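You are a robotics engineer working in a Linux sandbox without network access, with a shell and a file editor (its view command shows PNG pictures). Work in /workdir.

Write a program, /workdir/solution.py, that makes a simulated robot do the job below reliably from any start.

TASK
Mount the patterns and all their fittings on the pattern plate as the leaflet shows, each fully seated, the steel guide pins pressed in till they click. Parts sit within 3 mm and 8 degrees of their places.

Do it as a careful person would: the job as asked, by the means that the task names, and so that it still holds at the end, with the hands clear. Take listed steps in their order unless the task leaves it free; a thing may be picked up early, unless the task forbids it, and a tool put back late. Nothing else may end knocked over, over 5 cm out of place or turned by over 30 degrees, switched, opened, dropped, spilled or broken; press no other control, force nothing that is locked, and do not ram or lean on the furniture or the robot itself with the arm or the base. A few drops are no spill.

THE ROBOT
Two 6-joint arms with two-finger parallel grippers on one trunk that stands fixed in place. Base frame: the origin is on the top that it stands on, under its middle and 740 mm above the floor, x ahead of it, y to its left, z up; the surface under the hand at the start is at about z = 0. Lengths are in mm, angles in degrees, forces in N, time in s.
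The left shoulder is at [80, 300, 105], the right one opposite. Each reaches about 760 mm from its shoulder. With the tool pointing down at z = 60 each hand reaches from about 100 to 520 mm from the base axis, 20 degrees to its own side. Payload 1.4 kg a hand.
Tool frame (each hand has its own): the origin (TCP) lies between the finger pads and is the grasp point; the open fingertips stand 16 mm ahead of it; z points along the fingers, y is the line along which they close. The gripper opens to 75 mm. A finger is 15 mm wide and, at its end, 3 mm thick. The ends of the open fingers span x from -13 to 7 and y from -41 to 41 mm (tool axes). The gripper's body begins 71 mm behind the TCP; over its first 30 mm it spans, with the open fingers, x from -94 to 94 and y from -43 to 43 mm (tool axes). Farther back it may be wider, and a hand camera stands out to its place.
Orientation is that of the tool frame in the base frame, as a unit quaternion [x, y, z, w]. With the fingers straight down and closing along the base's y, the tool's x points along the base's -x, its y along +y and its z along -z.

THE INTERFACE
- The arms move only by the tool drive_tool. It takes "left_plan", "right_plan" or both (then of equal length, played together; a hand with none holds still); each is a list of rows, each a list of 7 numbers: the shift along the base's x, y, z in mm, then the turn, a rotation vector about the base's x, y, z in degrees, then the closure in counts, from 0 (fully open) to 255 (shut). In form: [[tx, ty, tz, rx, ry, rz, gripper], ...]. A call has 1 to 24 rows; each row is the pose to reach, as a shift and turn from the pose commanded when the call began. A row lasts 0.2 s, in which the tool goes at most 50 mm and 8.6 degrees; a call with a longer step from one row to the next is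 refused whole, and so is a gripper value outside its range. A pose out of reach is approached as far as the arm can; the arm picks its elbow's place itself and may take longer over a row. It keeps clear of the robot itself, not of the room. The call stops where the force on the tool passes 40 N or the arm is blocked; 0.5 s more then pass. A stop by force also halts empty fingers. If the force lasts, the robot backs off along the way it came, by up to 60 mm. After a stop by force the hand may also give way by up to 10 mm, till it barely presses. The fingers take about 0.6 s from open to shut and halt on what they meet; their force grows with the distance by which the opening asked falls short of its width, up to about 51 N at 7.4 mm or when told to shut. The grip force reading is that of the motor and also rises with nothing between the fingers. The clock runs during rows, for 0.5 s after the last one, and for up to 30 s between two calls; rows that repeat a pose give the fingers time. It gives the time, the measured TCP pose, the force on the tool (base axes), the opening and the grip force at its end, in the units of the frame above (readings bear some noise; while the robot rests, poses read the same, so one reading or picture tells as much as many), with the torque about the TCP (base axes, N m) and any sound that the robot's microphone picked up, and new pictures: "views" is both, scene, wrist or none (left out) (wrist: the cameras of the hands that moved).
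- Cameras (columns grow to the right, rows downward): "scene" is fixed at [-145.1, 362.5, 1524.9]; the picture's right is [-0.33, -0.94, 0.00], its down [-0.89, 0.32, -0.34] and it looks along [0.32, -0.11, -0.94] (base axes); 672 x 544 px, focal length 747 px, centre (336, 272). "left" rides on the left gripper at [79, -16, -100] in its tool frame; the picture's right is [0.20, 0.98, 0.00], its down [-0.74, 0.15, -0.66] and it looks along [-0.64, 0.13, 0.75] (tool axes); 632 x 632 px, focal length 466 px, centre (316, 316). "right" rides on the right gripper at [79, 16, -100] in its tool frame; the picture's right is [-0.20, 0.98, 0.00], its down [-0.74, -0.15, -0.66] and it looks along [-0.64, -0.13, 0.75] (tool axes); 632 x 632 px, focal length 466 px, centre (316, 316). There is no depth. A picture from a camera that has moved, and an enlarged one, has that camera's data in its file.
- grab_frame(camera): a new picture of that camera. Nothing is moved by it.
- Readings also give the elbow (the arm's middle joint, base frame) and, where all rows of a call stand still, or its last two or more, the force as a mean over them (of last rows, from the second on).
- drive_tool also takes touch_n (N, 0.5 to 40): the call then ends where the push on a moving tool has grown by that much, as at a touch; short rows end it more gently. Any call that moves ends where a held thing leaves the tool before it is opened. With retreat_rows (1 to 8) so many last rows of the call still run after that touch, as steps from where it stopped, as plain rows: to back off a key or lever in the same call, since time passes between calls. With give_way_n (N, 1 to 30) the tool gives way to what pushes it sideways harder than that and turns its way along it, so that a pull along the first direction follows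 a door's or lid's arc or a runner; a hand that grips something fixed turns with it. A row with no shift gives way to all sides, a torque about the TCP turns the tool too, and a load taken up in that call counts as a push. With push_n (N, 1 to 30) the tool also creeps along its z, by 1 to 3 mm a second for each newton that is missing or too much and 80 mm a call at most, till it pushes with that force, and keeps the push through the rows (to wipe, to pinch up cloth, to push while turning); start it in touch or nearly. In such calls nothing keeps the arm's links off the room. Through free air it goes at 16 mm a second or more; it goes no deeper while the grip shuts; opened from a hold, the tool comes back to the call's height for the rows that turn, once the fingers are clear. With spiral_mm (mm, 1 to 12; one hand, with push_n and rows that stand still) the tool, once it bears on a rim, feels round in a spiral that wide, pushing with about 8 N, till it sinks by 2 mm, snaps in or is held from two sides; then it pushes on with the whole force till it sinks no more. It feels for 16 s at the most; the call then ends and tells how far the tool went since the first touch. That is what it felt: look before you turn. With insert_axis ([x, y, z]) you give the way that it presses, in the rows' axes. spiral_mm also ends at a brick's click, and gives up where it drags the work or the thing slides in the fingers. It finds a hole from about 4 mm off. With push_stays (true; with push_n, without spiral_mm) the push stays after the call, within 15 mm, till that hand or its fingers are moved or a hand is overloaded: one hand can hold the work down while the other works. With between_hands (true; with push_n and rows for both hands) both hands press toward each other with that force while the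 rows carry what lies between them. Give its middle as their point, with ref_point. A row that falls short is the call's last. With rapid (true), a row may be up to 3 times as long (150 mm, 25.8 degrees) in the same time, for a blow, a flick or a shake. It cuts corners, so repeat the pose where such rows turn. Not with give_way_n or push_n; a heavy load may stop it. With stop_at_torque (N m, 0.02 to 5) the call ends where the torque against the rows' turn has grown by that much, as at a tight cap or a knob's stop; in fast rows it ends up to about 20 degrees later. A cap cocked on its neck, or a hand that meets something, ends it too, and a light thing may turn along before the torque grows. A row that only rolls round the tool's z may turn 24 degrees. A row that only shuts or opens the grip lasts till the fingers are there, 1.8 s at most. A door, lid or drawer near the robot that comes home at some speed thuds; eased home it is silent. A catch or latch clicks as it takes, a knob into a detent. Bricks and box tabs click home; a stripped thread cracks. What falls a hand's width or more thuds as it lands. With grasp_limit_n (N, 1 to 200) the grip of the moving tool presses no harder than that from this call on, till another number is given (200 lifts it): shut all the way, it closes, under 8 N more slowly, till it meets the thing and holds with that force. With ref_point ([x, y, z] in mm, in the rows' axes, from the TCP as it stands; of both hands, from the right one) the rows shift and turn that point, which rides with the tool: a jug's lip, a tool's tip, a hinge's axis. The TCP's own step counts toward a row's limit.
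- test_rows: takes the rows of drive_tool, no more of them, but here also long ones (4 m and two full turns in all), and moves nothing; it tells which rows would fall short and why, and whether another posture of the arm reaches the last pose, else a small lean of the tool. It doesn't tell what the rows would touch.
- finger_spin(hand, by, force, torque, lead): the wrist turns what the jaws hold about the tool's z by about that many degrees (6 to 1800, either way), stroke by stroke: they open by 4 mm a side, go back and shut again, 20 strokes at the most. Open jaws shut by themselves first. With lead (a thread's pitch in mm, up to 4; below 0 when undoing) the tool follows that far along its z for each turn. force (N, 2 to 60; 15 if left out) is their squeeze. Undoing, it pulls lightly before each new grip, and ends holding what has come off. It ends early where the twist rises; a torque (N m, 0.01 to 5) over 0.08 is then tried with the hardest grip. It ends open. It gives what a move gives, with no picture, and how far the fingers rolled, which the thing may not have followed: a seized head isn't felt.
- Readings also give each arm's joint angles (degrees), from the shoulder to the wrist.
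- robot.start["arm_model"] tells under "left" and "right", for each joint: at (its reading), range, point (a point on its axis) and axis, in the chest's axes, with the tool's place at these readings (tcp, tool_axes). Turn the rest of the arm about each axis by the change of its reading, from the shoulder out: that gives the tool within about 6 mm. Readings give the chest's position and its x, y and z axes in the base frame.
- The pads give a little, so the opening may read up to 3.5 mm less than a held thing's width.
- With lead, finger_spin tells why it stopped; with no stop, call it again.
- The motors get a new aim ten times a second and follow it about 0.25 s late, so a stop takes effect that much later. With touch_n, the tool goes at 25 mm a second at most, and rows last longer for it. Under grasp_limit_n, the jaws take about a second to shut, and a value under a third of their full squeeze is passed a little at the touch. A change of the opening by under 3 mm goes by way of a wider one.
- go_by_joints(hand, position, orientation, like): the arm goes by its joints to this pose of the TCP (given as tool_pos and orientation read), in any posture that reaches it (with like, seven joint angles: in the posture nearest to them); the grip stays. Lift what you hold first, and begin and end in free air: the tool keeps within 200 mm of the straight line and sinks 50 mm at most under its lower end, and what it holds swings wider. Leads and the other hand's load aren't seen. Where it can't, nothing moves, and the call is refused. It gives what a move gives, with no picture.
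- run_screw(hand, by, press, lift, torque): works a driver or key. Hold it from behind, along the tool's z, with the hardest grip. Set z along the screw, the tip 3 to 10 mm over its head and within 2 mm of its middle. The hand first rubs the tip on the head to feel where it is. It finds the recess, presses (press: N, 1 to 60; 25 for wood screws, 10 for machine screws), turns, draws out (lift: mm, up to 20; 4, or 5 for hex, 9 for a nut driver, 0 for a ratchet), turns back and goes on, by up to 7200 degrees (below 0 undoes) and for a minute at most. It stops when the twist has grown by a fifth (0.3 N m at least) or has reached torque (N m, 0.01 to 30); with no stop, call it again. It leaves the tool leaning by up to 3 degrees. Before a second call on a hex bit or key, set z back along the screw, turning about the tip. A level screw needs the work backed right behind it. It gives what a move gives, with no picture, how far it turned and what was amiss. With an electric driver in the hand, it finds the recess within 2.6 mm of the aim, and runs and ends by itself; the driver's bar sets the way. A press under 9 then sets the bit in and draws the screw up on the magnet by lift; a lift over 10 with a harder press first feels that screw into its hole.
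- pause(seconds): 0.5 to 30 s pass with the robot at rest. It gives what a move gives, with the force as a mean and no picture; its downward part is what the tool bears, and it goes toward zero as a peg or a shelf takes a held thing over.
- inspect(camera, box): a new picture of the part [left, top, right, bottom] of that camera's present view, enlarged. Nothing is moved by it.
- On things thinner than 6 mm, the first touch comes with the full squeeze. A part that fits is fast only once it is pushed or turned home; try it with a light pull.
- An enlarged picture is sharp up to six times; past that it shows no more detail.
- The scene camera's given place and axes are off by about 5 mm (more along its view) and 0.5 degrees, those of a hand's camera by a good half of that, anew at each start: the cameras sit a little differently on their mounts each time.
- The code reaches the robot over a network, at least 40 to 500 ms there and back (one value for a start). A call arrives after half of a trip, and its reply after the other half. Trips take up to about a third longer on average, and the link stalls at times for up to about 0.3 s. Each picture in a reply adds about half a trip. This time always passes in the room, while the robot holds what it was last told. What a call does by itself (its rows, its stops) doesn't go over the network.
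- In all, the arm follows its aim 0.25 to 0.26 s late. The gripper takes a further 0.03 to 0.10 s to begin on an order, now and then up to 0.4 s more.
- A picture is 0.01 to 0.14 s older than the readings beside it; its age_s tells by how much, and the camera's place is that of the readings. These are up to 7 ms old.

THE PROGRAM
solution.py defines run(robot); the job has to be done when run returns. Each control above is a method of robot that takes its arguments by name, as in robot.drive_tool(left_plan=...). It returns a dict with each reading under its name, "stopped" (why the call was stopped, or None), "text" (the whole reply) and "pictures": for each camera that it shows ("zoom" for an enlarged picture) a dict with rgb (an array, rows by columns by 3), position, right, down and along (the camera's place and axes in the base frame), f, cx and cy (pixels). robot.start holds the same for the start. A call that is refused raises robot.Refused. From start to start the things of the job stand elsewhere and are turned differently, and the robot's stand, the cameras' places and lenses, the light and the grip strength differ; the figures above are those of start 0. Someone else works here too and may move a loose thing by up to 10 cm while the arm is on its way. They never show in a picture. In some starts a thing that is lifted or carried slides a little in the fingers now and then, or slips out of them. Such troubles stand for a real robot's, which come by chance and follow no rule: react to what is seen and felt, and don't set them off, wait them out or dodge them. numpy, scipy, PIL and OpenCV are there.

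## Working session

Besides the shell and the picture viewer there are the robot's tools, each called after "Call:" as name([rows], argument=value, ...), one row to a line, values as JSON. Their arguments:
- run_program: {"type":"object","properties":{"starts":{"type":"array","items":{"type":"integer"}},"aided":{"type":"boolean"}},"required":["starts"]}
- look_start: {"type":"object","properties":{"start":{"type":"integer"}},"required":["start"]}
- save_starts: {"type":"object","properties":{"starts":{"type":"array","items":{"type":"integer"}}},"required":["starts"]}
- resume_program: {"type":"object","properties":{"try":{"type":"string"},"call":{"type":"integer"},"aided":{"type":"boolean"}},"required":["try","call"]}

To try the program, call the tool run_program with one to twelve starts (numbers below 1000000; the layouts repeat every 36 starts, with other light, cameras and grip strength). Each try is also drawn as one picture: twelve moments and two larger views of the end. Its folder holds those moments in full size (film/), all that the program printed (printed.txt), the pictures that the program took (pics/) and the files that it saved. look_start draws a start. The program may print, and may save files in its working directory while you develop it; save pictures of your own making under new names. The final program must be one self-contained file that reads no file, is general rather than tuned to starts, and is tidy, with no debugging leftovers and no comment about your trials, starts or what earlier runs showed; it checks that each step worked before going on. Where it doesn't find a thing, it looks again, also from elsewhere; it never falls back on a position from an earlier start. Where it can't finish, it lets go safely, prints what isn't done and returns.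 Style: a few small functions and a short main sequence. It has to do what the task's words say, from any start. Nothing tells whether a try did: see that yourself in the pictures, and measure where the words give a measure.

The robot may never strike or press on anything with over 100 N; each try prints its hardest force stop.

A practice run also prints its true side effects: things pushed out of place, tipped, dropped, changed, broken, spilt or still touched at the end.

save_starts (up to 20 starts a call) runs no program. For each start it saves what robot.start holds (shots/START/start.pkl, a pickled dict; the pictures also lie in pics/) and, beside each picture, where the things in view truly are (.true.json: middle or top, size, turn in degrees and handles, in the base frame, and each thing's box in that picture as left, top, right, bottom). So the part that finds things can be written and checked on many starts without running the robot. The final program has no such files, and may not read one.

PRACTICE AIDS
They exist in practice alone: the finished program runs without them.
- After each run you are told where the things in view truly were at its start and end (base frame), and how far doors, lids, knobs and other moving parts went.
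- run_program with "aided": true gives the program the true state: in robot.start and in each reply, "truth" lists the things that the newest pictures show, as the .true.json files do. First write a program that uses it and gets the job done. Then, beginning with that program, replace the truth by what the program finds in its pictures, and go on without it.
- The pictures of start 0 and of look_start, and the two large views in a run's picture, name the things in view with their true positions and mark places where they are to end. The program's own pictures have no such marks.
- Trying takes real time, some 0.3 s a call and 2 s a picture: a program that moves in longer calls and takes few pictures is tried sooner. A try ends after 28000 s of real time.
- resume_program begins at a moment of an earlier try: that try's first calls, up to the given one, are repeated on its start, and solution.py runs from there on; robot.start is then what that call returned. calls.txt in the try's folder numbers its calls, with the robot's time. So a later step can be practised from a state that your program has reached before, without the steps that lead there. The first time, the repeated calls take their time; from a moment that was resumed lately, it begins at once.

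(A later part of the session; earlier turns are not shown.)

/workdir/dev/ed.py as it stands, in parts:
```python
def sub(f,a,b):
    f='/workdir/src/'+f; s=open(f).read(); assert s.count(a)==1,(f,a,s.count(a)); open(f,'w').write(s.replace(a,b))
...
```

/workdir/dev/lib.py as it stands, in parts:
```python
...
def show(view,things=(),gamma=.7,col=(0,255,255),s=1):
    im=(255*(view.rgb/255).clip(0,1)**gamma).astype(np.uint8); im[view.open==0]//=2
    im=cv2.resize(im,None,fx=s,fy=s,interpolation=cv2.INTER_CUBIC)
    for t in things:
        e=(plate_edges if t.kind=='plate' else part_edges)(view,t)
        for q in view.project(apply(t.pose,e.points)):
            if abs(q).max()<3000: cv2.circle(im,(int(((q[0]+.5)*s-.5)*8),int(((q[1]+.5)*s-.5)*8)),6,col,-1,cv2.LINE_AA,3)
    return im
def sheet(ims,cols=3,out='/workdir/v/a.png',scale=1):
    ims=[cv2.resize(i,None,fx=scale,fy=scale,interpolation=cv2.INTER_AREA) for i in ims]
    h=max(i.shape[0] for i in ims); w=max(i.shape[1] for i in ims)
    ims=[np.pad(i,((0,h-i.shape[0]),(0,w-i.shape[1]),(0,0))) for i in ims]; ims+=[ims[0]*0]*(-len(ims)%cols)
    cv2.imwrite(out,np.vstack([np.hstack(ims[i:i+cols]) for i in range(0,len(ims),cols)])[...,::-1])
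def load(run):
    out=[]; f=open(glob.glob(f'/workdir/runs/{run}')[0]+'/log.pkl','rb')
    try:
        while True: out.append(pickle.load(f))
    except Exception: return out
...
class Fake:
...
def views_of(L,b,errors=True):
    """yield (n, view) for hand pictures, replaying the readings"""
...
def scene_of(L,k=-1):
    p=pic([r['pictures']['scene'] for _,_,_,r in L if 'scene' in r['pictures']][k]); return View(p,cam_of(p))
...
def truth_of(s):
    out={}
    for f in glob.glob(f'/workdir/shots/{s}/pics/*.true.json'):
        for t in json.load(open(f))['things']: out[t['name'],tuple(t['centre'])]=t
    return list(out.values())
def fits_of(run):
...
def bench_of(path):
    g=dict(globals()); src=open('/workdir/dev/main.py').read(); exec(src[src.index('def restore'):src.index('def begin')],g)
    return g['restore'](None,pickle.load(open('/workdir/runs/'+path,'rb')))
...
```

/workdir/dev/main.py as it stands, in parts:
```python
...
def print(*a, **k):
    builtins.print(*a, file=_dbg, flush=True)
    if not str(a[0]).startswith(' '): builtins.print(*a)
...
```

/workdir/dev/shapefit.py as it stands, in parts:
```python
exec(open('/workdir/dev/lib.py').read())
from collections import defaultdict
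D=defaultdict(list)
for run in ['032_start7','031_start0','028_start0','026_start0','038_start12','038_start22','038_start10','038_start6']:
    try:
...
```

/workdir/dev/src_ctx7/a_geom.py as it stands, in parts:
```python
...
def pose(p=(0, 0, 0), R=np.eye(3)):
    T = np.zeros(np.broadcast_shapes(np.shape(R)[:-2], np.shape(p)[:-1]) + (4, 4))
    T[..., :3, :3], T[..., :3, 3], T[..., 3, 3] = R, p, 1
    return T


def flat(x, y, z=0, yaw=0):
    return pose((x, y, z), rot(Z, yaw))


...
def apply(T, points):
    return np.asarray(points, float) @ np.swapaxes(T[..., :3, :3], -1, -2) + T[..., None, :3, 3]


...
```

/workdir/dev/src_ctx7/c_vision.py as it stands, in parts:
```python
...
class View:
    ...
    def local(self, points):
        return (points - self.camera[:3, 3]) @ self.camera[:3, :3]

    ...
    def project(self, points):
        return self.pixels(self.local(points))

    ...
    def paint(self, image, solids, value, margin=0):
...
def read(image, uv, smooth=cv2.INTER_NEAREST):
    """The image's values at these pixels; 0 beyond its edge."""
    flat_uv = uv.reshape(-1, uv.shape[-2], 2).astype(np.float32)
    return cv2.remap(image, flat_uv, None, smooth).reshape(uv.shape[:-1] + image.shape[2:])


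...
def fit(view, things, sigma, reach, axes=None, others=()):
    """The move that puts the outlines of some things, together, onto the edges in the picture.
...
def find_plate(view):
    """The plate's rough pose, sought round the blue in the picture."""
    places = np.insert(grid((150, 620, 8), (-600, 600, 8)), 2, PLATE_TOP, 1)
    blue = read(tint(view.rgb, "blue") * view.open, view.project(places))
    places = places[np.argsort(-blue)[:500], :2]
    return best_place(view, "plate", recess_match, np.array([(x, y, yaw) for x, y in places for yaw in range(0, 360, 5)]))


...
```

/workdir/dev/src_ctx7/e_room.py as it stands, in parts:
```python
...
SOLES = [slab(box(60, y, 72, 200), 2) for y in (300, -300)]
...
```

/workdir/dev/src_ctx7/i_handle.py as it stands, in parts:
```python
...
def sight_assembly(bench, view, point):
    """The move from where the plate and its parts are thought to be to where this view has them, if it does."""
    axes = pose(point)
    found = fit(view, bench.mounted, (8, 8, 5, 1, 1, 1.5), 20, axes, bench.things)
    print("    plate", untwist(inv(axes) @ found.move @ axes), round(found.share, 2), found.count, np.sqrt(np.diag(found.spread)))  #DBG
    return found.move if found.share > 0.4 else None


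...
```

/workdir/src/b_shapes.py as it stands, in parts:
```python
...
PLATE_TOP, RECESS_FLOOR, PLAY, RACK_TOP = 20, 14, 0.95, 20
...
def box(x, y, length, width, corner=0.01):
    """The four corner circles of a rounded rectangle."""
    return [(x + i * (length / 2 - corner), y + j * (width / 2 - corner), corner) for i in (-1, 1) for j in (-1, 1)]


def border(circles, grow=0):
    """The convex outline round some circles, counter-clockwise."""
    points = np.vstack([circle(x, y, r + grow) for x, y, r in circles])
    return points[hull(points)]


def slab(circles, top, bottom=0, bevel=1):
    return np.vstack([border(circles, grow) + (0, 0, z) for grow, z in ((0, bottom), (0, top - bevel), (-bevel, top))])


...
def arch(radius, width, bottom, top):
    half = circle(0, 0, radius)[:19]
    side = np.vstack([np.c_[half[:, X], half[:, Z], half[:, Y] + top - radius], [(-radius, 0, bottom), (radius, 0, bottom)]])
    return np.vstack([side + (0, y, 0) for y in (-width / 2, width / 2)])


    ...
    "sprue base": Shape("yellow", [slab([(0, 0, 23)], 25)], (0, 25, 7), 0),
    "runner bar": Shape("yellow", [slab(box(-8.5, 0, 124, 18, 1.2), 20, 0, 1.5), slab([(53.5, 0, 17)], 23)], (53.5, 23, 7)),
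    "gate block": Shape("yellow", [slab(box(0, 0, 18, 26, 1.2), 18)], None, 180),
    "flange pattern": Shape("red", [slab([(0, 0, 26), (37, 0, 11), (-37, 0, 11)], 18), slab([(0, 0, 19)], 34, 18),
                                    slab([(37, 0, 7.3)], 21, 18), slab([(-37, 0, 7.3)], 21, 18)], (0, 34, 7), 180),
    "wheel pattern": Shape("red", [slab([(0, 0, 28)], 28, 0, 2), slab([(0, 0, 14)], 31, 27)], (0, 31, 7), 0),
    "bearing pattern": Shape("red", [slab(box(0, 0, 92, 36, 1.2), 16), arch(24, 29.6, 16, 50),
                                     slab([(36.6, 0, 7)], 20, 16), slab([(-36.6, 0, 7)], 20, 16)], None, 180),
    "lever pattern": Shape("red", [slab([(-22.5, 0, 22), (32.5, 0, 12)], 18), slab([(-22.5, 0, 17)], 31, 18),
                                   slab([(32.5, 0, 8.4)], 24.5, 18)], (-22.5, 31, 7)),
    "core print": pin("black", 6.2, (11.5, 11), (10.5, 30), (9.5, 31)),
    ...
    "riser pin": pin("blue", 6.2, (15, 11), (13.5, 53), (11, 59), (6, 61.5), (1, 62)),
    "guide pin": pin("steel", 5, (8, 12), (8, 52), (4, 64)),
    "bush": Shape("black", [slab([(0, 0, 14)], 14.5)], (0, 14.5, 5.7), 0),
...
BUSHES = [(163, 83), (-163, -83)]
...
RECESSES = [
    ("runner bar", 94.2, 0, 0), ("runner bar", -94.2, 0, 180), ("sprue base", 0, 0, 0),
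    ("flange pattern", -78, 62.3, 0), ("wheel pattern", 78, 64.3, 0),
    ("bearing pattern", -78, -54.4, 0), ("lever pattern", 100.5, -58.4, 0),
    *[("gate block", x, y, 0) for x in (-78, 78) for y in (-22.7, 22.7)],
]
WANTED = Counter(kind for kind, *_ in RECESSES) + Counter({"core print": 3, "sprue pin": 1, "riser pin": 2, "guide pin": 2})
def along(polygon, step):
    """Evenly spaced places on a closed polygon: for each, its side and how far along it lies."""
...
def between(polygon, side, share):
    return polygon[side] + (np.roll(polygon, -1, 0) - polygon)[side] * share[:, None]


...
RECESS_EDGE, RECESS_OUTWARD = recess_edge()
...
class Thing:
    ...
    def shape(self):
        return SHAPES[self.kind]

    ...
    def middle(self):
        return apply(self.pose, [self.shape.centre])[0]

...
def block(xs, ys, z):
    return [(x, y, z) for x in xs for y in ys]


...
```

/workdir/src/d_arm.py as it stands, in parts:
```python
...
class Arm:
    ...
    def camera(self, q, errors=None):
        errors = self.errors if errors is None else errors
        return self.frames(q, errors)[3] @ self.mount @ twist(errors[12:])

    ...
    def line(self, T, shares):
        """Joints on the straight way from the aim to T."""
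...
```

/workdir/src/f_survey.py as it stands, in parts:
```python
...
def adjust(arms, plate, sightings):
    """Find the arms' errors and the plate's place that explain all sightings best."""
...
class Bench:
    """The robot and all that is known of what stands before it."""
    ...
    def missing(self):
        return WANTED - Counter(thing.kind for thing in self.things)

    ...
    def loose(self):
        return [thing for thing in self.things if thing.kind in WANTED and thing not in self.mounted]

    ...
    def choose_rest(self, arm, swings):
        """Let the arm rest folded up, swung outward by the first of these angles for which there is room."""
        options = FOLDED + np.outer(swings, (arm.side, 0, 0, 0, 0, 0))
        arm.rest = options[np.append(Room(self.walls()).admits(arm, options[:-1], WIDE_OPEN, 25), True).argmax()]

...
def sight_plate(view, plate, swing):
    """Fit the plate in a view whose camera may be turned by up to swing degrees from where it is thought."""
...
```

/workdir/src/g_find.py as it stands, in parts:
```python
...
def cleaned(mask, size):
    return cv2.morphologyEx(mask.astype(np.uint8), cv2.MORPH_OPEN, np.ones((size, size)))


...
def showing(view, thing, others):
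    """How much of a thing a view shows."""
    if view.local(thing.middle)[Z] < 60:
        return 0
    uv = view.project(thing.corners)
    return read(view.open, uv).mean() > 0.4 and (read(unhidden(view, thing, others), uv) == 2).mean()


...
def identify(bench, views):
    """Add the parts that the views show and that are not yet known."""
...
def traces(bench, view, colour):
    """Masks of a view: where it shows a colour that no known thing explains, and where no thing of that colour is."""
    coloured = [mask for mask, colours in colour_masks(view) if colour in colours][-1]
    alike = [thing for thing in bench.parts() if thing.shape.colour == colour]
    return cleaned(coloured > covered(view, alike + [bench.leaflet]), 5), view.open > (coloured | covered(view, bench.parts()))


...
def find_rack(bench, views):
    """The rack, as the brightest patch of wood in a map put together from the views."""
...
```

View /workdir/v/a.png

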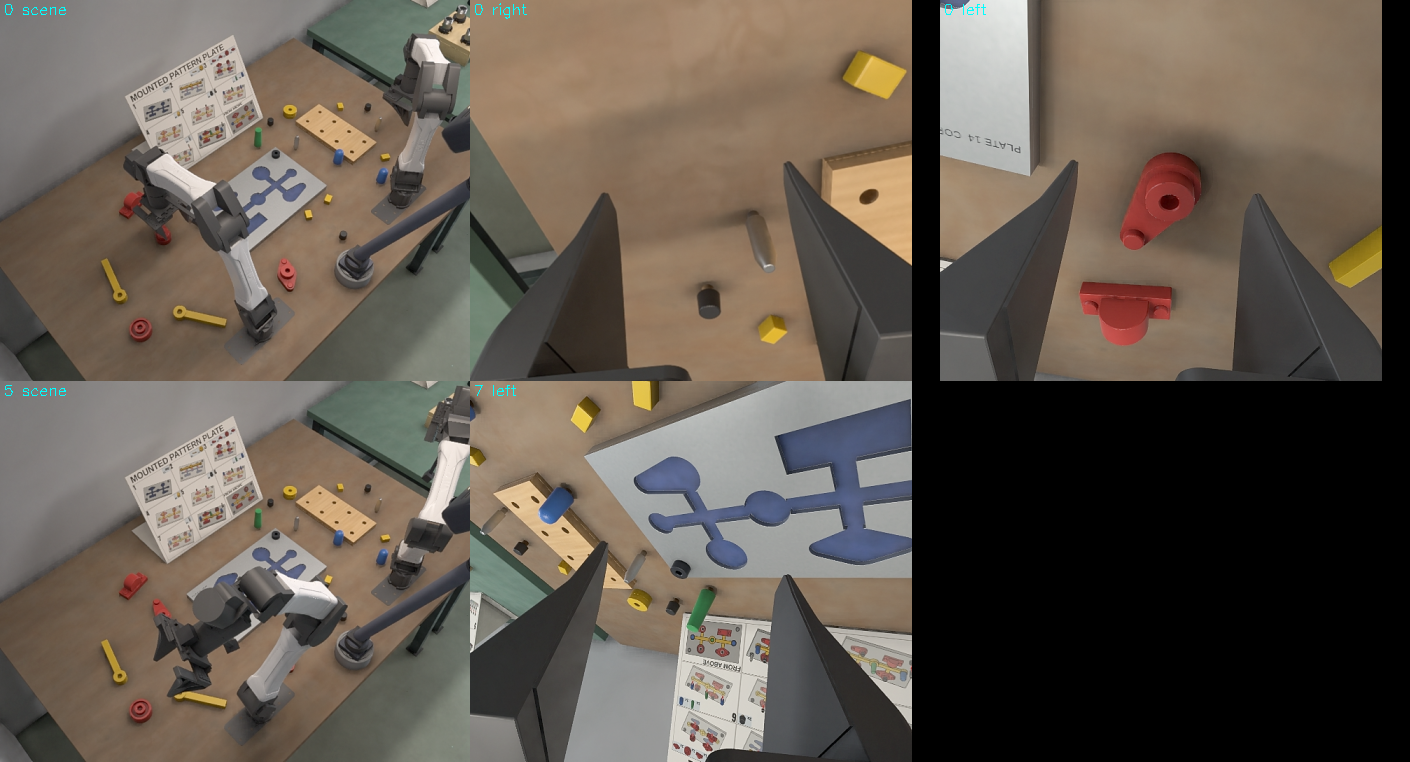

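```bash
cd /workdir && cat >> dev/lib.py <<'E'
def resurvey(run,last=None):
    """bench, calibrated anew from the logged pictures, and the survey's views"""
    L=load(run); b=Bench(Fake(L))
    if last is None:
        snaps=sorted(int(f.split('_')[-1][:-4]) for f in glob.glob(f'/workdir/runs/{run}/snap_*.pkl')); last=snaps[0] if snaps else len(L)
    L=[x for x in L if x[0]<=last]
    b.plate=max((find_plate(scene_of(L,k)) for k in (0,-1)),key=lambda p:p.score); leaf=inv(b.plate.pose)@b.leaflet.pose
    for a in b.arms: b.choose_rest(a,(70,35,0))
    V=[]; cnt=Counter()
    for v in views_of(L,b):
        V.append(v); cnt[v.arm]+=1
        if cnt[v.arm]<=10:
            s=sight_plate(v,b.plate,11 if sum(x.arm is v.arm for x in b.sightings)<4 else 5)
            if s: b.sightings.append(s); adjust(b.arms,b.plate,b.sightings)
    b.leaflet.pose=b.plate.pose@leaf
    for v in V: v.camera=v.arm.camera(v.q)
    b.mounted=[b.plate]+[Thing("bush", b.plate.pose @ flat(x, y, PLATE_TOP), PLATE_TOP) for x, y in BUSHES]
    b.things=b.mounted+find_rack(b,V); return b,V
E
cat > /tmp/t.py <<'E'
exec(open('/workdir/dev/lib.py').read())
ims=[]
for run,last in (('038_start8',97),('038_start20',101),('038_start12',99)):
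    b,V=resurvey(run,last); identify(b,V[::-1]); s=int(run.split('start')[1])
    print(run,len(V),b.missing(),[(t.kind,t.middle.round().tolist(),round(float(t.score),2)) for t in b.loose() if t.score<.7])
    for t in truth_of(s):
        if t['name'] in WANTED and min([norm(u.middle-t['centre']) for u in b.loose() if u.kind==t['name']]+[99])>25:
            print('  missed',t['name'],t['centre'])
            vs=[v for v in V if v.local(np.array(t['centre']))[2]>50 and (abs(v.project(np.array(t['centre']))-316)<316).all()]
            for v in vs:
                c=v.project(np.array(t['centre'])).astype(int); im=np.pad(show(v),((70,70),(70,70),(0,0)))[c[1]:c[1]+140,c[0]:c[0]+140].copy(); cv2.putText(im,f'{s} {v.n}',(2,12),0,.45,(0,255,255),1); ims.append(im)
sheet(ims,10)
E
python3 /tmp/t.py; cat /tmp/shapefit.txt
```

```text
038_start8 43 Counter({'core print': 1}) [('wheel pattern', [282.0, 518.0, 16.0], 0.68)]
  missed core print [366.0, -535.0, 16.0]
038_start20 44 Counter({'riser pin': 1}) []
  missed riser pin [-19.0, -259.0, 31.0]
038_start12 44 Counter() [('wheel pattern', [82.0, 149.0, 16.0], 0.62), ('core print', [284.0, -29.0, 31.0], 0.49)]
  missed core print [116.0, -200.0, 16.0]
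wheel pattern 28 [25.   1.5 13.   6.7] 0.38
   -> [25.   2.  13.   6.7] 0.36
flange pattern 40 [18.  19.   1.   7.3 21.   7. ] 0.418
   -> [17.5 19.   1.   7.3 21.   7. ] 0.32
lever pattern 12 [18.  17.   1.   8.4 24.5  7. ] 0.335
   -> [18.   17.2   0.75  8.2  24.5   7.  ] 0.266
```

View /workdir/v/a.png

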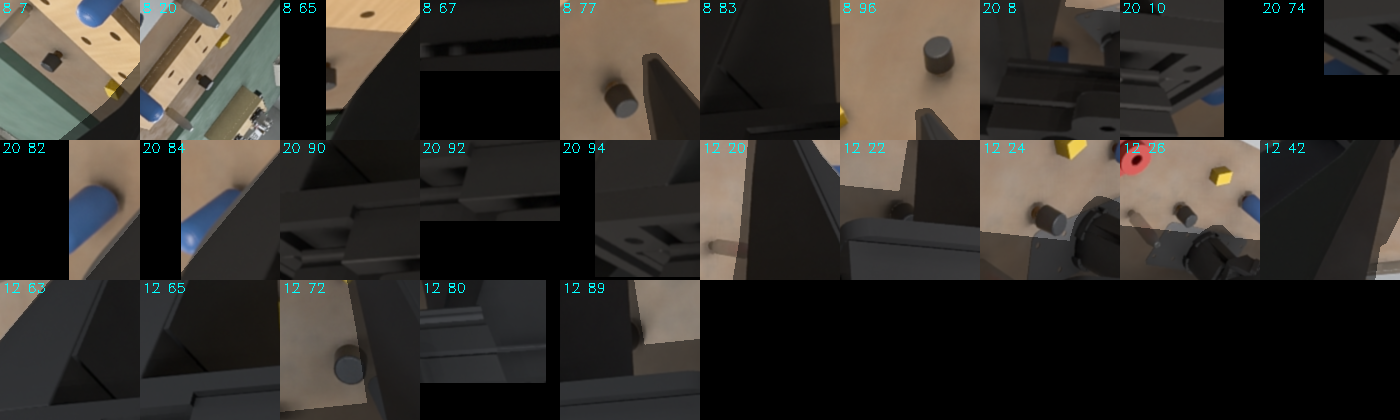

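```bash
cd /workdir && cat /tmp/shapefit.txt | tail -8; cat > /tmp/t.py <<'E'
exec(open('/workdir/dev/lib.py').read())
L=load('038_start10'); b=bench_of(sorted(glob.glob('runs/038_start10/snap_*.pkl'))[-1][5:])
b.things=[t for t in b.things if not(t.kind=='core print' and t.middle[0]<200)]
V=[v for v in views_of([x for x in L if x[0]==0 or 193<x[0]<=224],b)]
ims=[]
for v in V:
    im=show(v); fresh,bare=traces(b,v,'black'); im[fresh>0]=(255,0,255); cv2.putText(im,str(v.n),(5,25),0,1,(0,255,255),2); ims.append(im)
print([v.n for v in V]); sheet(ims[:15],5,scale=.47)
E
python3 /tmp/t.py
```

```text
lever pattern 12 [18.  17.   1.   8.4 24.5  7. ] 0.335
   -> [18.   17.2   0.75  8.2  24.5   7.  ] 0.266
runner bar 40 [20.   1.5 18.  17.   1.   7. ] 0.31
   -> [20.    0.7  18.   16.85  1.    7.  ] 0.256
sprue base 40 [23.  1.  7.] 0.417
   -> [22.7  0.6  7. ] 0.379
gate block 40 [1.  1.2] 0.298
   -> [1.45 1.2 ] 0.28
[198, 200, 202, 204, 206, 208, 210, 212, 215, 217, 219, 222, 224]
```

View /workdir/v/a.png

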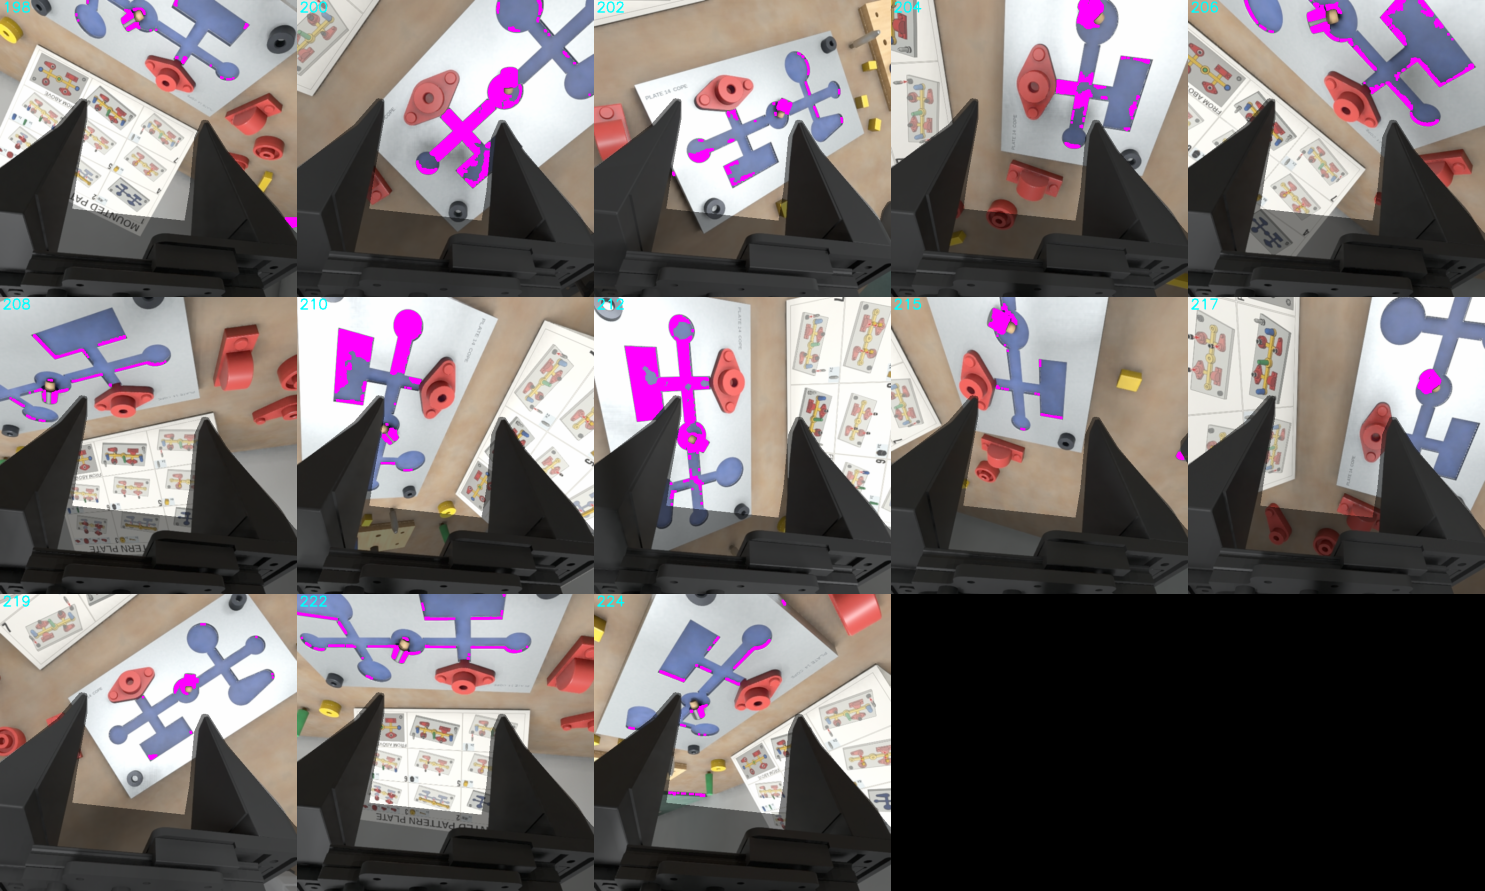

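```bash
cd /workdir && cat /tmp/shapefit.txt | tail -2; cat > /tmp/tr.py <<'E'
def traces(bench, view):
    light = cv2.GaussianBlur(np.log(view.rgb + 30), (0, 0), 1.2)
    sharp = norm(np.stack(np.gradient(light, axis=(0, 1)), -1).reshape(*light.shape[:2], -1), axis=2) > TH
    (x0, y0), (x1, y1) = bench.table
    plain = view.paint(np.zeros_like(view.open), [np.array(block((x0 + 20, x1 - 20), (y0 + 20, y1 - 20), 0), float)], 1)
    known = [t for t in bench.things if t is not bench.plate] + [bench.leaflet]
    view.paint(plain, [s for t in known for s in t.solids] + SOLES, 0, 6)
    rim = border(box(0, 0, 380, 220)); rim = between(rim, *along(rim, 3))
    for edge, depth in ((RECESS_EDGE, 6), (rim + (0, 0, 20), 20)):
        for top, foot in zip(*(view.project(apply(bench.plate.pose, edge - (0, 0, z))).clip(-999, 1999).astype(int) for z in (0, depth))):
            cv2.line(plain, top, foot, 0, 13)
    plain &= cv2.erode(view.open, np.ones((9, 9)))
    fresh = cleaned(sharp & plain, 2)
    return fresh, plain
E
cat > /tmp/t.py <<'E'
exec(open('/workdir/dev/lib.py').read()); exec(open('/tmp/tr.py').read()); TH=.035
ims=[]
def add(b,V,pt):
    for v in V:
        s=sight_assembly(b,v,pt)
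        if s is not None: v.camera=inv(s)@v.camera
        im=show(v); fresh,plain=traces(b,v); im[plain==0]//=2; im[fresh>0]=(255,0,255); cv2.putText(im,str(v.n),(5,25),0,1,(0,255,255),2); ims.append(im)
print=lambda *a,**k:0
L=load('038_start10'); b=bench_of(sorted(glob.glob('runs/038_start10/snap_*.pkl'))[-1][5:])
b.things=[t for t in b.things if not(t.kind=='core print' and t.middle[0]<200)]
add(b,[v for v in views_of([x for x in L if x[0]==0 or 193<x[0]<=224],b)][::2][:5],b.plate.middle)
for run in ('038_start22','038_start3'):
    L=load(run); b=bench_of(sorted(glob.glob(f'runs/{run}/snap_*.pkl'))[0][5:]); b.things=[t for t in b.things if t.kind not in('guide pin','core print')]
    V=[v for v in views_of([x for x in L if x[0]<100],b)]; add(b,V[2:3]+V[24::5][:4],b.plate.middle)
sheet(ims[:15],5,scale=.47)
E
python3 /tmp/t.py
```

```text
bearing pattern 39 [16.  24.  29.6 36.6  7.  20. ] 0.514
   -> [16.  24.4 28.4 36.6  7.  20. ] 0.379
```

View /workdir/v/a.png

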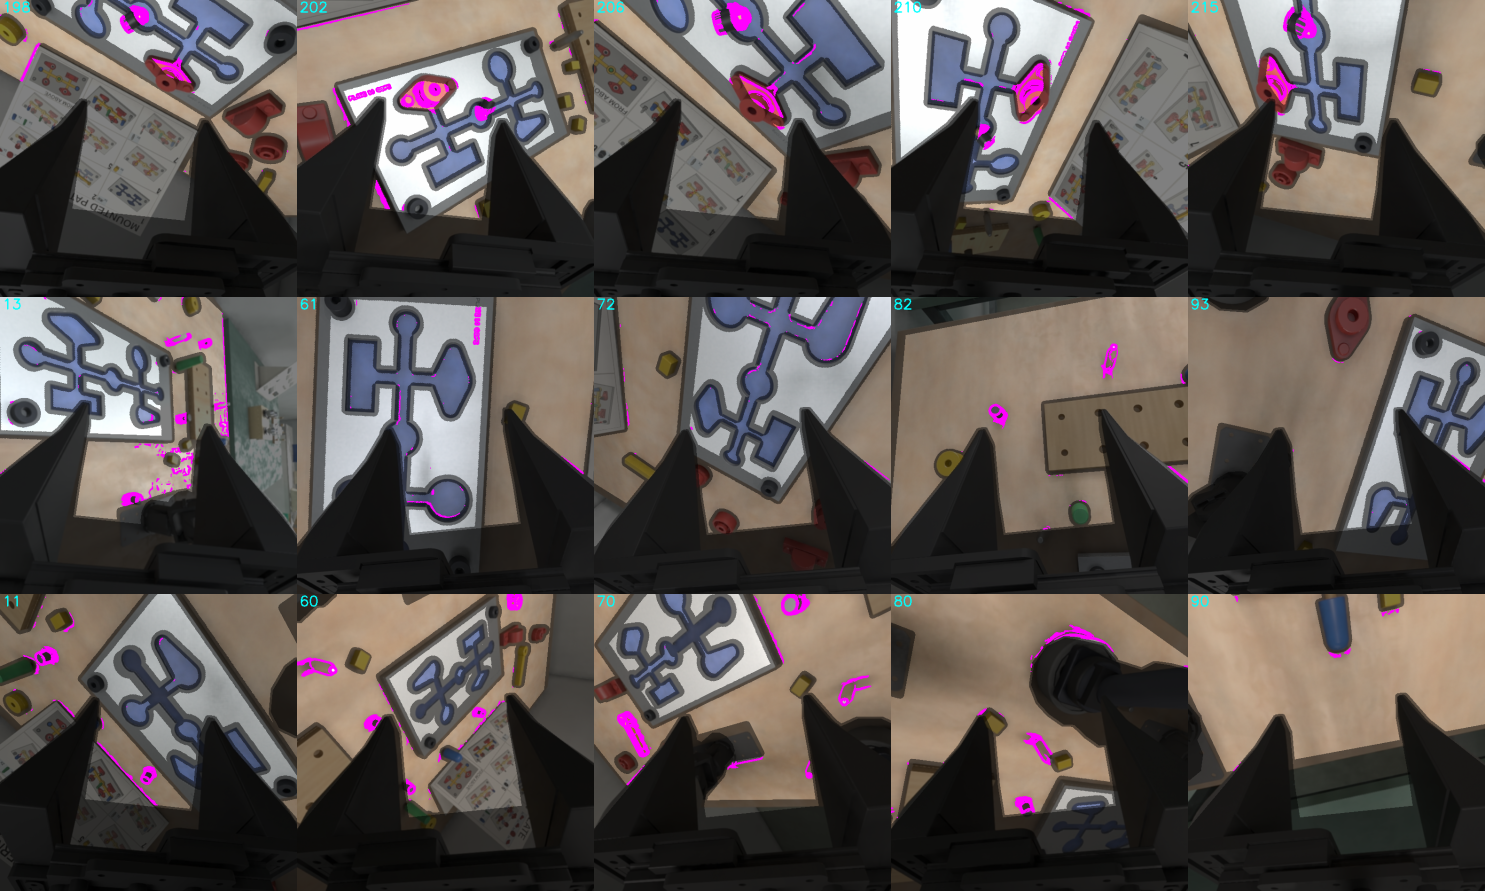

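```bash
cd /workdir && cat > /tmp/t.py <<'E'
exec(open('/workdir/dev/lib.py').read())
from collections import defaultdict
R=defaultdict(list)
for f in sorted(glob.glob('runs/03[2-8]*/fits.pkl')):
    F=open(f,'rb'); prev=None; held=None
    while True:
        try: d=pickle.load(F)
        except Exception: break
        kind,P,_=d['all'][d['things'][0]]
        if d['who']=='sight_held': held=(kind,d['axes'],d['n'])
        if d['who']=='sight_mounted' and held and held[0]==kind and d['n']>held[2] and d['sigma'][0]==3:
            if d['share']>.7:
                t=Thing(kind,P); e=(apply(d['move'],[t.middle])[0]-t.middle)
                if kind=='runner bar': e=e+.3*P[:3,0]
                if kind=='bearing pattern': e=e-.6*d['all'][1][1][:3,1]*0
                A=held[1][:3,:3]; y=A[:,1]*(1,1,0); y/=norm(y); x=np.cross(y,(0,0,-1.))
                R[kind].append((e@x,e@y,e[2]))
            held=None
for k,r in R.items(): r=np.array(r); print(k,len(r),r.mean(0),r.std(0), r[:,0].round(1))
E
python3 /tmp/t.py
```

```text
runner bar 18 [-0.47  0.16  0.24] [0.42 0.74 0.69] [-0.5 -0.5 -0.8  0.2 -0.4 -0.7 -0.7 -0.5 -0.3 -0.3 -0.3 -0.2 -0.2 -1.  -0.4  0.6 -1.2 -1.2]
sprue base 7 [-0.18 -0.01  0.1 ] [0.35 0.48 0.19] [-0.3  0.6 -0.3 -0.1 -0.6 -0.1 -0.5]
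flange pattern 10 [ 0.06 -0.11  0.66] [0.52 0.36 1.47] [-0.1  1.2 -0.2 -0.4 -0.4  0.1  0.4  0.5  0.  -0.7]
wheel pattern 5 [-1.78  0.12 -3.58] [1.19 0.14 0.71] [-3.2 -2.5 -1.6  0.3 -1.9]
bearing pattern 5 [ 0.52 -0.4   0.99] [0.97 0.33 1.04] [ 0.1  1.8  1.4 -0.7 -0.1]
lever pattern 4 [ 0.41 -0.24 -0.26] [0.45 0.21 0.36] [ 1.1 -0.   0.5  0.1]
gate block 17 [-0.07  0.01 -0.8 ] [0.56 0.58 0.31] [ 0.6 -0.1 -0.3  0.5 -0.3 -0.3  0.1 -0.  -1.6 -0.5  0.8  0.2 -0.4 -0.2  0.7 -0.6  0.3]
core print 14 [-0.65 -0.03 -0.42] [0.5  0.42 0.66] [-1.5 -1.3 -0.4 -0.5 -0.9  0.1 -0.9 -0.1 -0.9 -1.3 -0.5 -0.8 -0.1 -0.1]
sprue pin 4 [ 0.05 -0.04 -0.04] [0.36 0.47 0.27] [-0.2  0.3 -0.4  0.5]
riser pin 9 [-0.06  0.15 -0.43] [0.54 0.54 0.4 ] [-0.5 -0.2  0.6 -0.2 -0.9  0.5  0.3  0.5 -0.7]
guide pin 8 [-0.21 -0.05 -0.39] [0.66 0.1  0.75] [-0.4 -1.1  0.5 -0.4 -0.5  1.1 -0.5 -0.4]
```

```bash
cd /workdir && cat > /tmp/e.py <<'E'
exec(open('/workdir/dev/ed.py').read())
sub('b_shapes.py','slab(box(-8.5, 0, 124, 18, 1.2), 20, 0, 1.5)','slab(box(-8.5, 0, 124, 18, 1.2), 20)')
sub('b_shapes.py','[slab(box(0, 0, 18, 26, 1.2), 18)]','[slab(box(0, 0, 18, 26, 1.2), 18, 0, 1.4)]')
sub('b_shapes.py','(-37, 0, 11)], 18), slab([(0, 0, 19)], 34, 18)','(-37, 0, 11)], 17.7), slab([(0, 0, 19)], 34, 18)')
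sub('b_shapes.py','[slab([(0, 0, 28)], 28, 0, 2), slab([(0, 0, 14)], 31, 27)]','[slab([(0, 0, 28)], 25, 0, 2), slab([(0, 0, 13)], 31, 24)]')
sub('b_shapes.py','arch(24, 29.6, 16, 50)','arch(24.3, 28.8, 16, 50)')
sub('b_shapes.py','(32.5, 0, 8.4)','(32.5, 0, 8.2)')
E
python3 /tmp/e.py; cat > /tmp/t.py <<'E'
exec(open('/workdir/dev/lib.py').read())
p0=print
for run,rng in (('032_start7',(175,330)),('038_start3',(125,302)),('038_start12',(170,400))):
  for d in fits_of(run):
    if d['who']!='sight_assembly' or not rng[0]<d['n']<rng[1]: continue
    v=d['view']; P=replace(d['things'][0],pose=d['move']@d['things'][0].pose); out=[]
    T=[replace(t,pose=d['move']@t.pose) for t in d['others'] if t.kind!='plate']
    f=fit(v,[P],(2,2,2,1,1,1),4,P.pose,T); P.pose=f.move@P.pose
    for t in T: t.pose=f.move@t.pose
    for kind,x,y,turn in RECESSES[:2]:
        G=P.pose@flat(x,y,14,turn); r=Thing(kind,G,21.5); oth=[t for t in T if norm(t.middle-r.middle)>10]
        if len(oth)==len(T) or showing(v,r,oth)<.3: out.append('-'*30); continue
        g=fit(v,[r],(3,3,3,2,2,2),16,G,oth); e=apply(inv(G)@g.move@G,[(-70,0,10),(53,0,10)])-[(-70,0,10),(53,0,10)]
        out.append(f'x{e[1,0]:5.1f} zin{e[0,2]:5.1f} zbulb{e[1,2]:5.1f} {g.count:3d}/{g.misses:2d}')
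    if any(o[0]!='-' for o in out): print(run[4:],d['n'],f.count,' | '.join(out))
E
python3 /tmp/t.py; grep -h -A12 'runner bar \[' runs/032_start7/dbg.txt | grep peck | cut -c1-150;  grep -c peck runs/03[2-8]*/dbg.txt | tr '\n' ' '; cat runs/03[2-8]*/dbg.txt | grep peck | awk '{print $4,$5}' | sort | uniq -c | sort -rn
```

```text
start7 182 331 x -0.1 zin  0.6 zbulb -0.7 117/ 5 | ------------------------------
start7 235 146 ------------------------------ | x -1.9 zin  2.0 zbulb  6.7  94/13
start7 245 198 x -0.1 zin -0.0 zbulb -0.1   9/ 0 | x -1.0 zin  0.2 zbulb  2.6 131/ 9
start7 247 298 x -0.6 zin -0.3 zbulb -0.1  31/ 0 | x -1.1 zin -2.7 zbulb  2.2 101/ 5
start7 249 218 x -0.1 zin -0.0 zbulb -0.1  25/ 0 | x -1.3 zin -2.5 zbulb  2.9 107/18
start7 251 291 x -0.3 zin -0.0 zbulb -0.4  34/ 1 | x -1.1 zin -0.9 zbulb  0.7  97/ 3
start3 129 187 x -1.0 zin -0.1 zbulb  3.0 127/10 | ------------------------------
start3 131 244 x -1.1 zin -2.4 zbulb  3.2 104/ 7 | ------------------------------
start3 133 283 x -1.2 zin -2.3 zbulb  3.6 160/10 | ------------------------------
start3 135 220 x -1.0 zin -3.3 zbulb  2.0 109/ 4 | ------------------------------
start3 267 151 x -0.9 zin  0.1 zbulb  0.1 133/ 6 | ------------------------------
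start3 289 351 x -0.5 zin -0.5 zbulb  0.4  19/ 0 | ------------------------------
start3 292 294 x -0.6 zin -0.6 zbulb  0.5  20/ 0 | ------------------------------
start12 176 121 x -0.4 zin -0.5 zbulb  0.2 112/ 4 | ------------------------------
start12 258 16 x  0.8 zin  0.3 zbulb  0.2  10/69 | ------------------------------
start12 258 23 x  0.0 zin  0.1 zbulb  0.3   0/83 | ------------------------------
start12 258 4 x -0.8 zin  0.4 zbulb -1.1  18/79 | ------------------------------
start12 258 9 x  0.1 zin  0.0 zbulb  0.3   2/104 | ------------------------------
start12 258 15 x -0.2 zin  0.1 zbulb  0.7   2/84 | ------------------------------
start12 258 228 x -0.5 zin  0.3 zbulb -0.2  83/ 2 | ------------------------------
start12 279 14 x  0.0 zin  0.0 zbulb  0.0   1/57 | ------------------------------
start12 279 4 x  1.8 zin  1.4 zbulb  3.7  12/59 | ------------------------------
start12 279 12 x -0.8 zin -0.4 zbulb -0.5   0/59 | ------------------------------
start12 279 10 x -0.0 zin  0.1 zbulb -0.0   2/17 | ------------------------------
runs/032_start1/dbg.txt:4 runs/032_start10/dbg.txt:23 runs/032_start2/dbg.txt:20 runs/032_start3/dbg.txt:5 runs/032_start4/dbg.txt:26 runs/032_start5/dbg.txt:33 runs/032_start6/dbg.txt:0 runs/032_start7/dbg.txt:2 runs/034_start7/dbg.txt:0 runs/037_start10/dbg.txt:2 runs/037_start13/dbg.txt:1 runs/037_start20/dbg.txt:3 runs/037_start22/dbg.txt:0 runs/037_start6/dbg.txt:3 runs/037_start8/dbg.txt:0 runs/038_start10/dbg.txt:2 runs/038_start12/dbg.txt:4 runs/038_start13/dbg.txt:1 runs/038_start20/dbg.txt:1 runs/038_start22/dbg.txt:2 runs/038_start3/dbg.txt:14 runs/038_start6/dbg.txt:3 runs/038_start8/dbg.txt:0     109 (0, 0)
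     16 (1.2, 0)
      9 (-1.2, 0)
      3 (2.5, 0)
      3 (0, 1.2)
      3 (-2.5, 0)
      2 (3.8, 0)
      2 (0, -1.2)
      2 (-3.8, 0)
```

```bash
cd /workdir && cat > /tmp/t.py <<'E'
exec(open('/workdir/dev/lib.py').read())
allr=[]
for f in sorted(glob.glob('runs/03[1-8]*/fits.pkl')):
    F=open(f,'rb'); seq=[]; key=None
    def flush():
        if seq:
            allr.append(seq[0][1])
            if seq[0][1]>1.4 or seq[0][3]<=.5 or seq[0][2]>2: print(f[5:-9],key[0],' '.join(f'[{n} r{r:.1f} l{l:.1f} s{s:.2f}]' for n,r,l,s in seq))
    while True:
        try: d=pickle.load(F)
        except Exception: break
        kind,P,_=d['all'][d['things'][0]]
        if d['who']=='sight_mounted' and d['sigma'][0]==3:
            t=Thing(kind,P); k=(kind,tuple((t.middle/15).round()))
            if key is None or k[0]!=key[0] or norm(t.middle-mid)>12 or d['n']>last+12: flush(); seq=[]
            key,mid,last=k,t.middle,d['n']; off=apply(d['move'],t.corners)-t.corners
            seq.append((d['n'],off[:,2].max()-min(off[:,2].min(),0),norm(off.mean(0)[:2]),d['share']))
    flush()
print(len(allr),np.percentile(allr,[25,50,75,90]))
E
python3 /tmp/t.py
```

```text
032_start10 runner bar [165 r3.7 l1.2 s0.99] [167 r5.7 l0.9 s0.96] [169 r6.2 l1.1 s0.85] [171 r2.8 l0.6 s0.93]
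032_start10 runner bar [234 r2.2 l0.2 s0.96]
032_start10 flange pattern [332 r4.6 l0.2 s0.81] [334 r4.9 l0.8 s0.97] [336 r5.4 l1.3 s1.00] [338 r5.1 l0.6 s1.00]
032_start10 wheel pattern [401 r2.1 l3.3 s0.89]
032_start2 runner bar [131 r2.0 l0.2 s0.98]
032_start2 wheel pattern [261 r2.8 l2.7 s0.89]
032_start2 bearing pattern [297 r3.2 l2.0 s0.98] [299 r0.9 l0.2 s0.97]
032_start2 gate block [420 r0.1 l0.6 s0.00] [422 r0.1 l0.6 s1.00]
032_start3 runner bar [129 r2.6 l1.1 s0.99]
032_start3 wheel pattern [259 r2.6 l1.8 s0.89]
032_start4 runner bar [133 r1.5 l0.6 s1.00]
032_start4 runner bar [175 r2.4 l0.5 s0.98]
032_start4 bearing pattern [325 r2.0 l1.5 s0.96]
032_start5 runner bar [173 r1.8 l0.1 s0.98]
032_start5 wheel pattern [290 r2.4 l2.2 s0.93]
032_start5 bearing pattern [899 r2.4 l1.1 s0.95]
032_start5 gate block [899 r1.9 l0.4 s1.00]
032_start7 runner bar [182 r1.5 l0.8 s0.98]
032_start7 runner bar [245 r3.5 l1.6 s0.94] [247 r5.4 l1.6 s0.95] [249 r5.4 l1.8 s0.86] [251 r1.8 l1.5 s0.99]
037_start20 runner bar [173 r1.9 l2.9 s0.75]
038_start10 core print [187 r0.2 l5.0 s0.27] [189 r0.0 l0.0 s0.00] [191 r0.0 l0.0 s0.00] [193 r0.0 l0.0 s0.00]
038_start22 flange pattern [132 r5.7 l1.0 s0.92] [134 r0.8 l0.7 s1.00]
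038_start3 runner bar [129 r2.8 l1.6 s0.92] [131 r6.4 l1.8 s0.95] [133 r6.3 l1.8 s0.92] [135 r6.0 l1.7 s0.95]
165 [0.1  0.21 0.79 1.91]
```

```bash
cd /workdir && for f in runs/03[2-8]_*/dbg.txt; do awk -v f=$(basename $(dirname $f)) 'function fl(){if(n>1)print f,k,"tilt",t,n,s; n=0; s=""} /^  [a-z]/{fl(); k=$1" "$2; for(i=1;i<=NF;i++) if($i=="tilt") t=$(i+1)} /peck/{n++; l=$0; gsub(/\[/," ",l); gsub(/\]/," ",l); split(l,a," "); s=s" "a[3]a[4]a[5]":"a[14]} END{fl()}' $f; done | cut -c1-230
```

```text
032_start1 runner bar tilt 0 3  6(0,0):3.8 6(1.2,0):3.4 6(-1.2,0):2.7
032_start10 runner bar tilt -20 7  6(0,0):4.3 6(1.2,0):7. 6(-1.2,0):6.9 6(0,0):4.2 6(2.5,0):6.1 6(-2.5,0):5.8 6(0,1.2):-2.3
032_start10 runner bar tilt -10 2  6(0,0):5.3 6(1.2,0):-0.1
032_start10 sprue base tilt 30 3  20(0,0):5.6 20(1.2,0):6.3 20(-1.2,0):1.3
032_start2 flange pattern tilt 0 2  6(0,0):4.8 6(1.2,0):-1.2
032_start4 runner bar tilt 30 2  6(0,0):4.2 6(1.2,0):2.6
032_start4 wheel pattern tilt 20 3  6(0,0):3.7 6(1.2,0):3.7 6(-1.2,0):3.2
032_start4 bearing pattern tilt 10 2  6(0,0):4.8 6(1.2,0):-0.6
032_start4 guide pin tilt 10 3  12(0,0):7.6 12(1.2,0):10.6 12(-1.2,0):6.7
032_start5 runner bar tilt 0 3  6(0,0):6.6 6(1.2,0):5. 6(-1.2,0):0.4
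032_start5 gate block tilt 20 10  20(0,0):11.2 20(1.2,0):11.6 20(-1.2,0):11.3 20(0,0):11.2 20(2.5,0):10.8 20(-2.5,0):11.3 20(0,1.2):11.3 20(0,-1.2):11.7 20(3.8,0):10.9 20(-3.8,0):11.5
032_start5 gate block tilt 20 3  28(0,0):16.8 28(1.2,0):5.9 28(-1.2,0):1.7
037_start20 runner bar tilt 0 2  6(0,0):6.5 6(1.2,0):2.9
037_start6 guide pin tilt -20 2  12(0,0):8.6 12(1.2,0):3.8
038_start3 runner bar tilt 0 10  6(0,0):5.6 6(1.2,0):6.1 6(-1.2,0):5.7 6(0,0):3.4 6(2.5,0):6.2 6(-2.5,0):4.9 6(0,1.2):6.1 6(0,-1.2):5.6 6(3.8,0):6.3 6(-3.8,0):3.3
038_start3 runner bar tilt -20 2  6(0,0):4.6 6(1.2,0):-0.6
```

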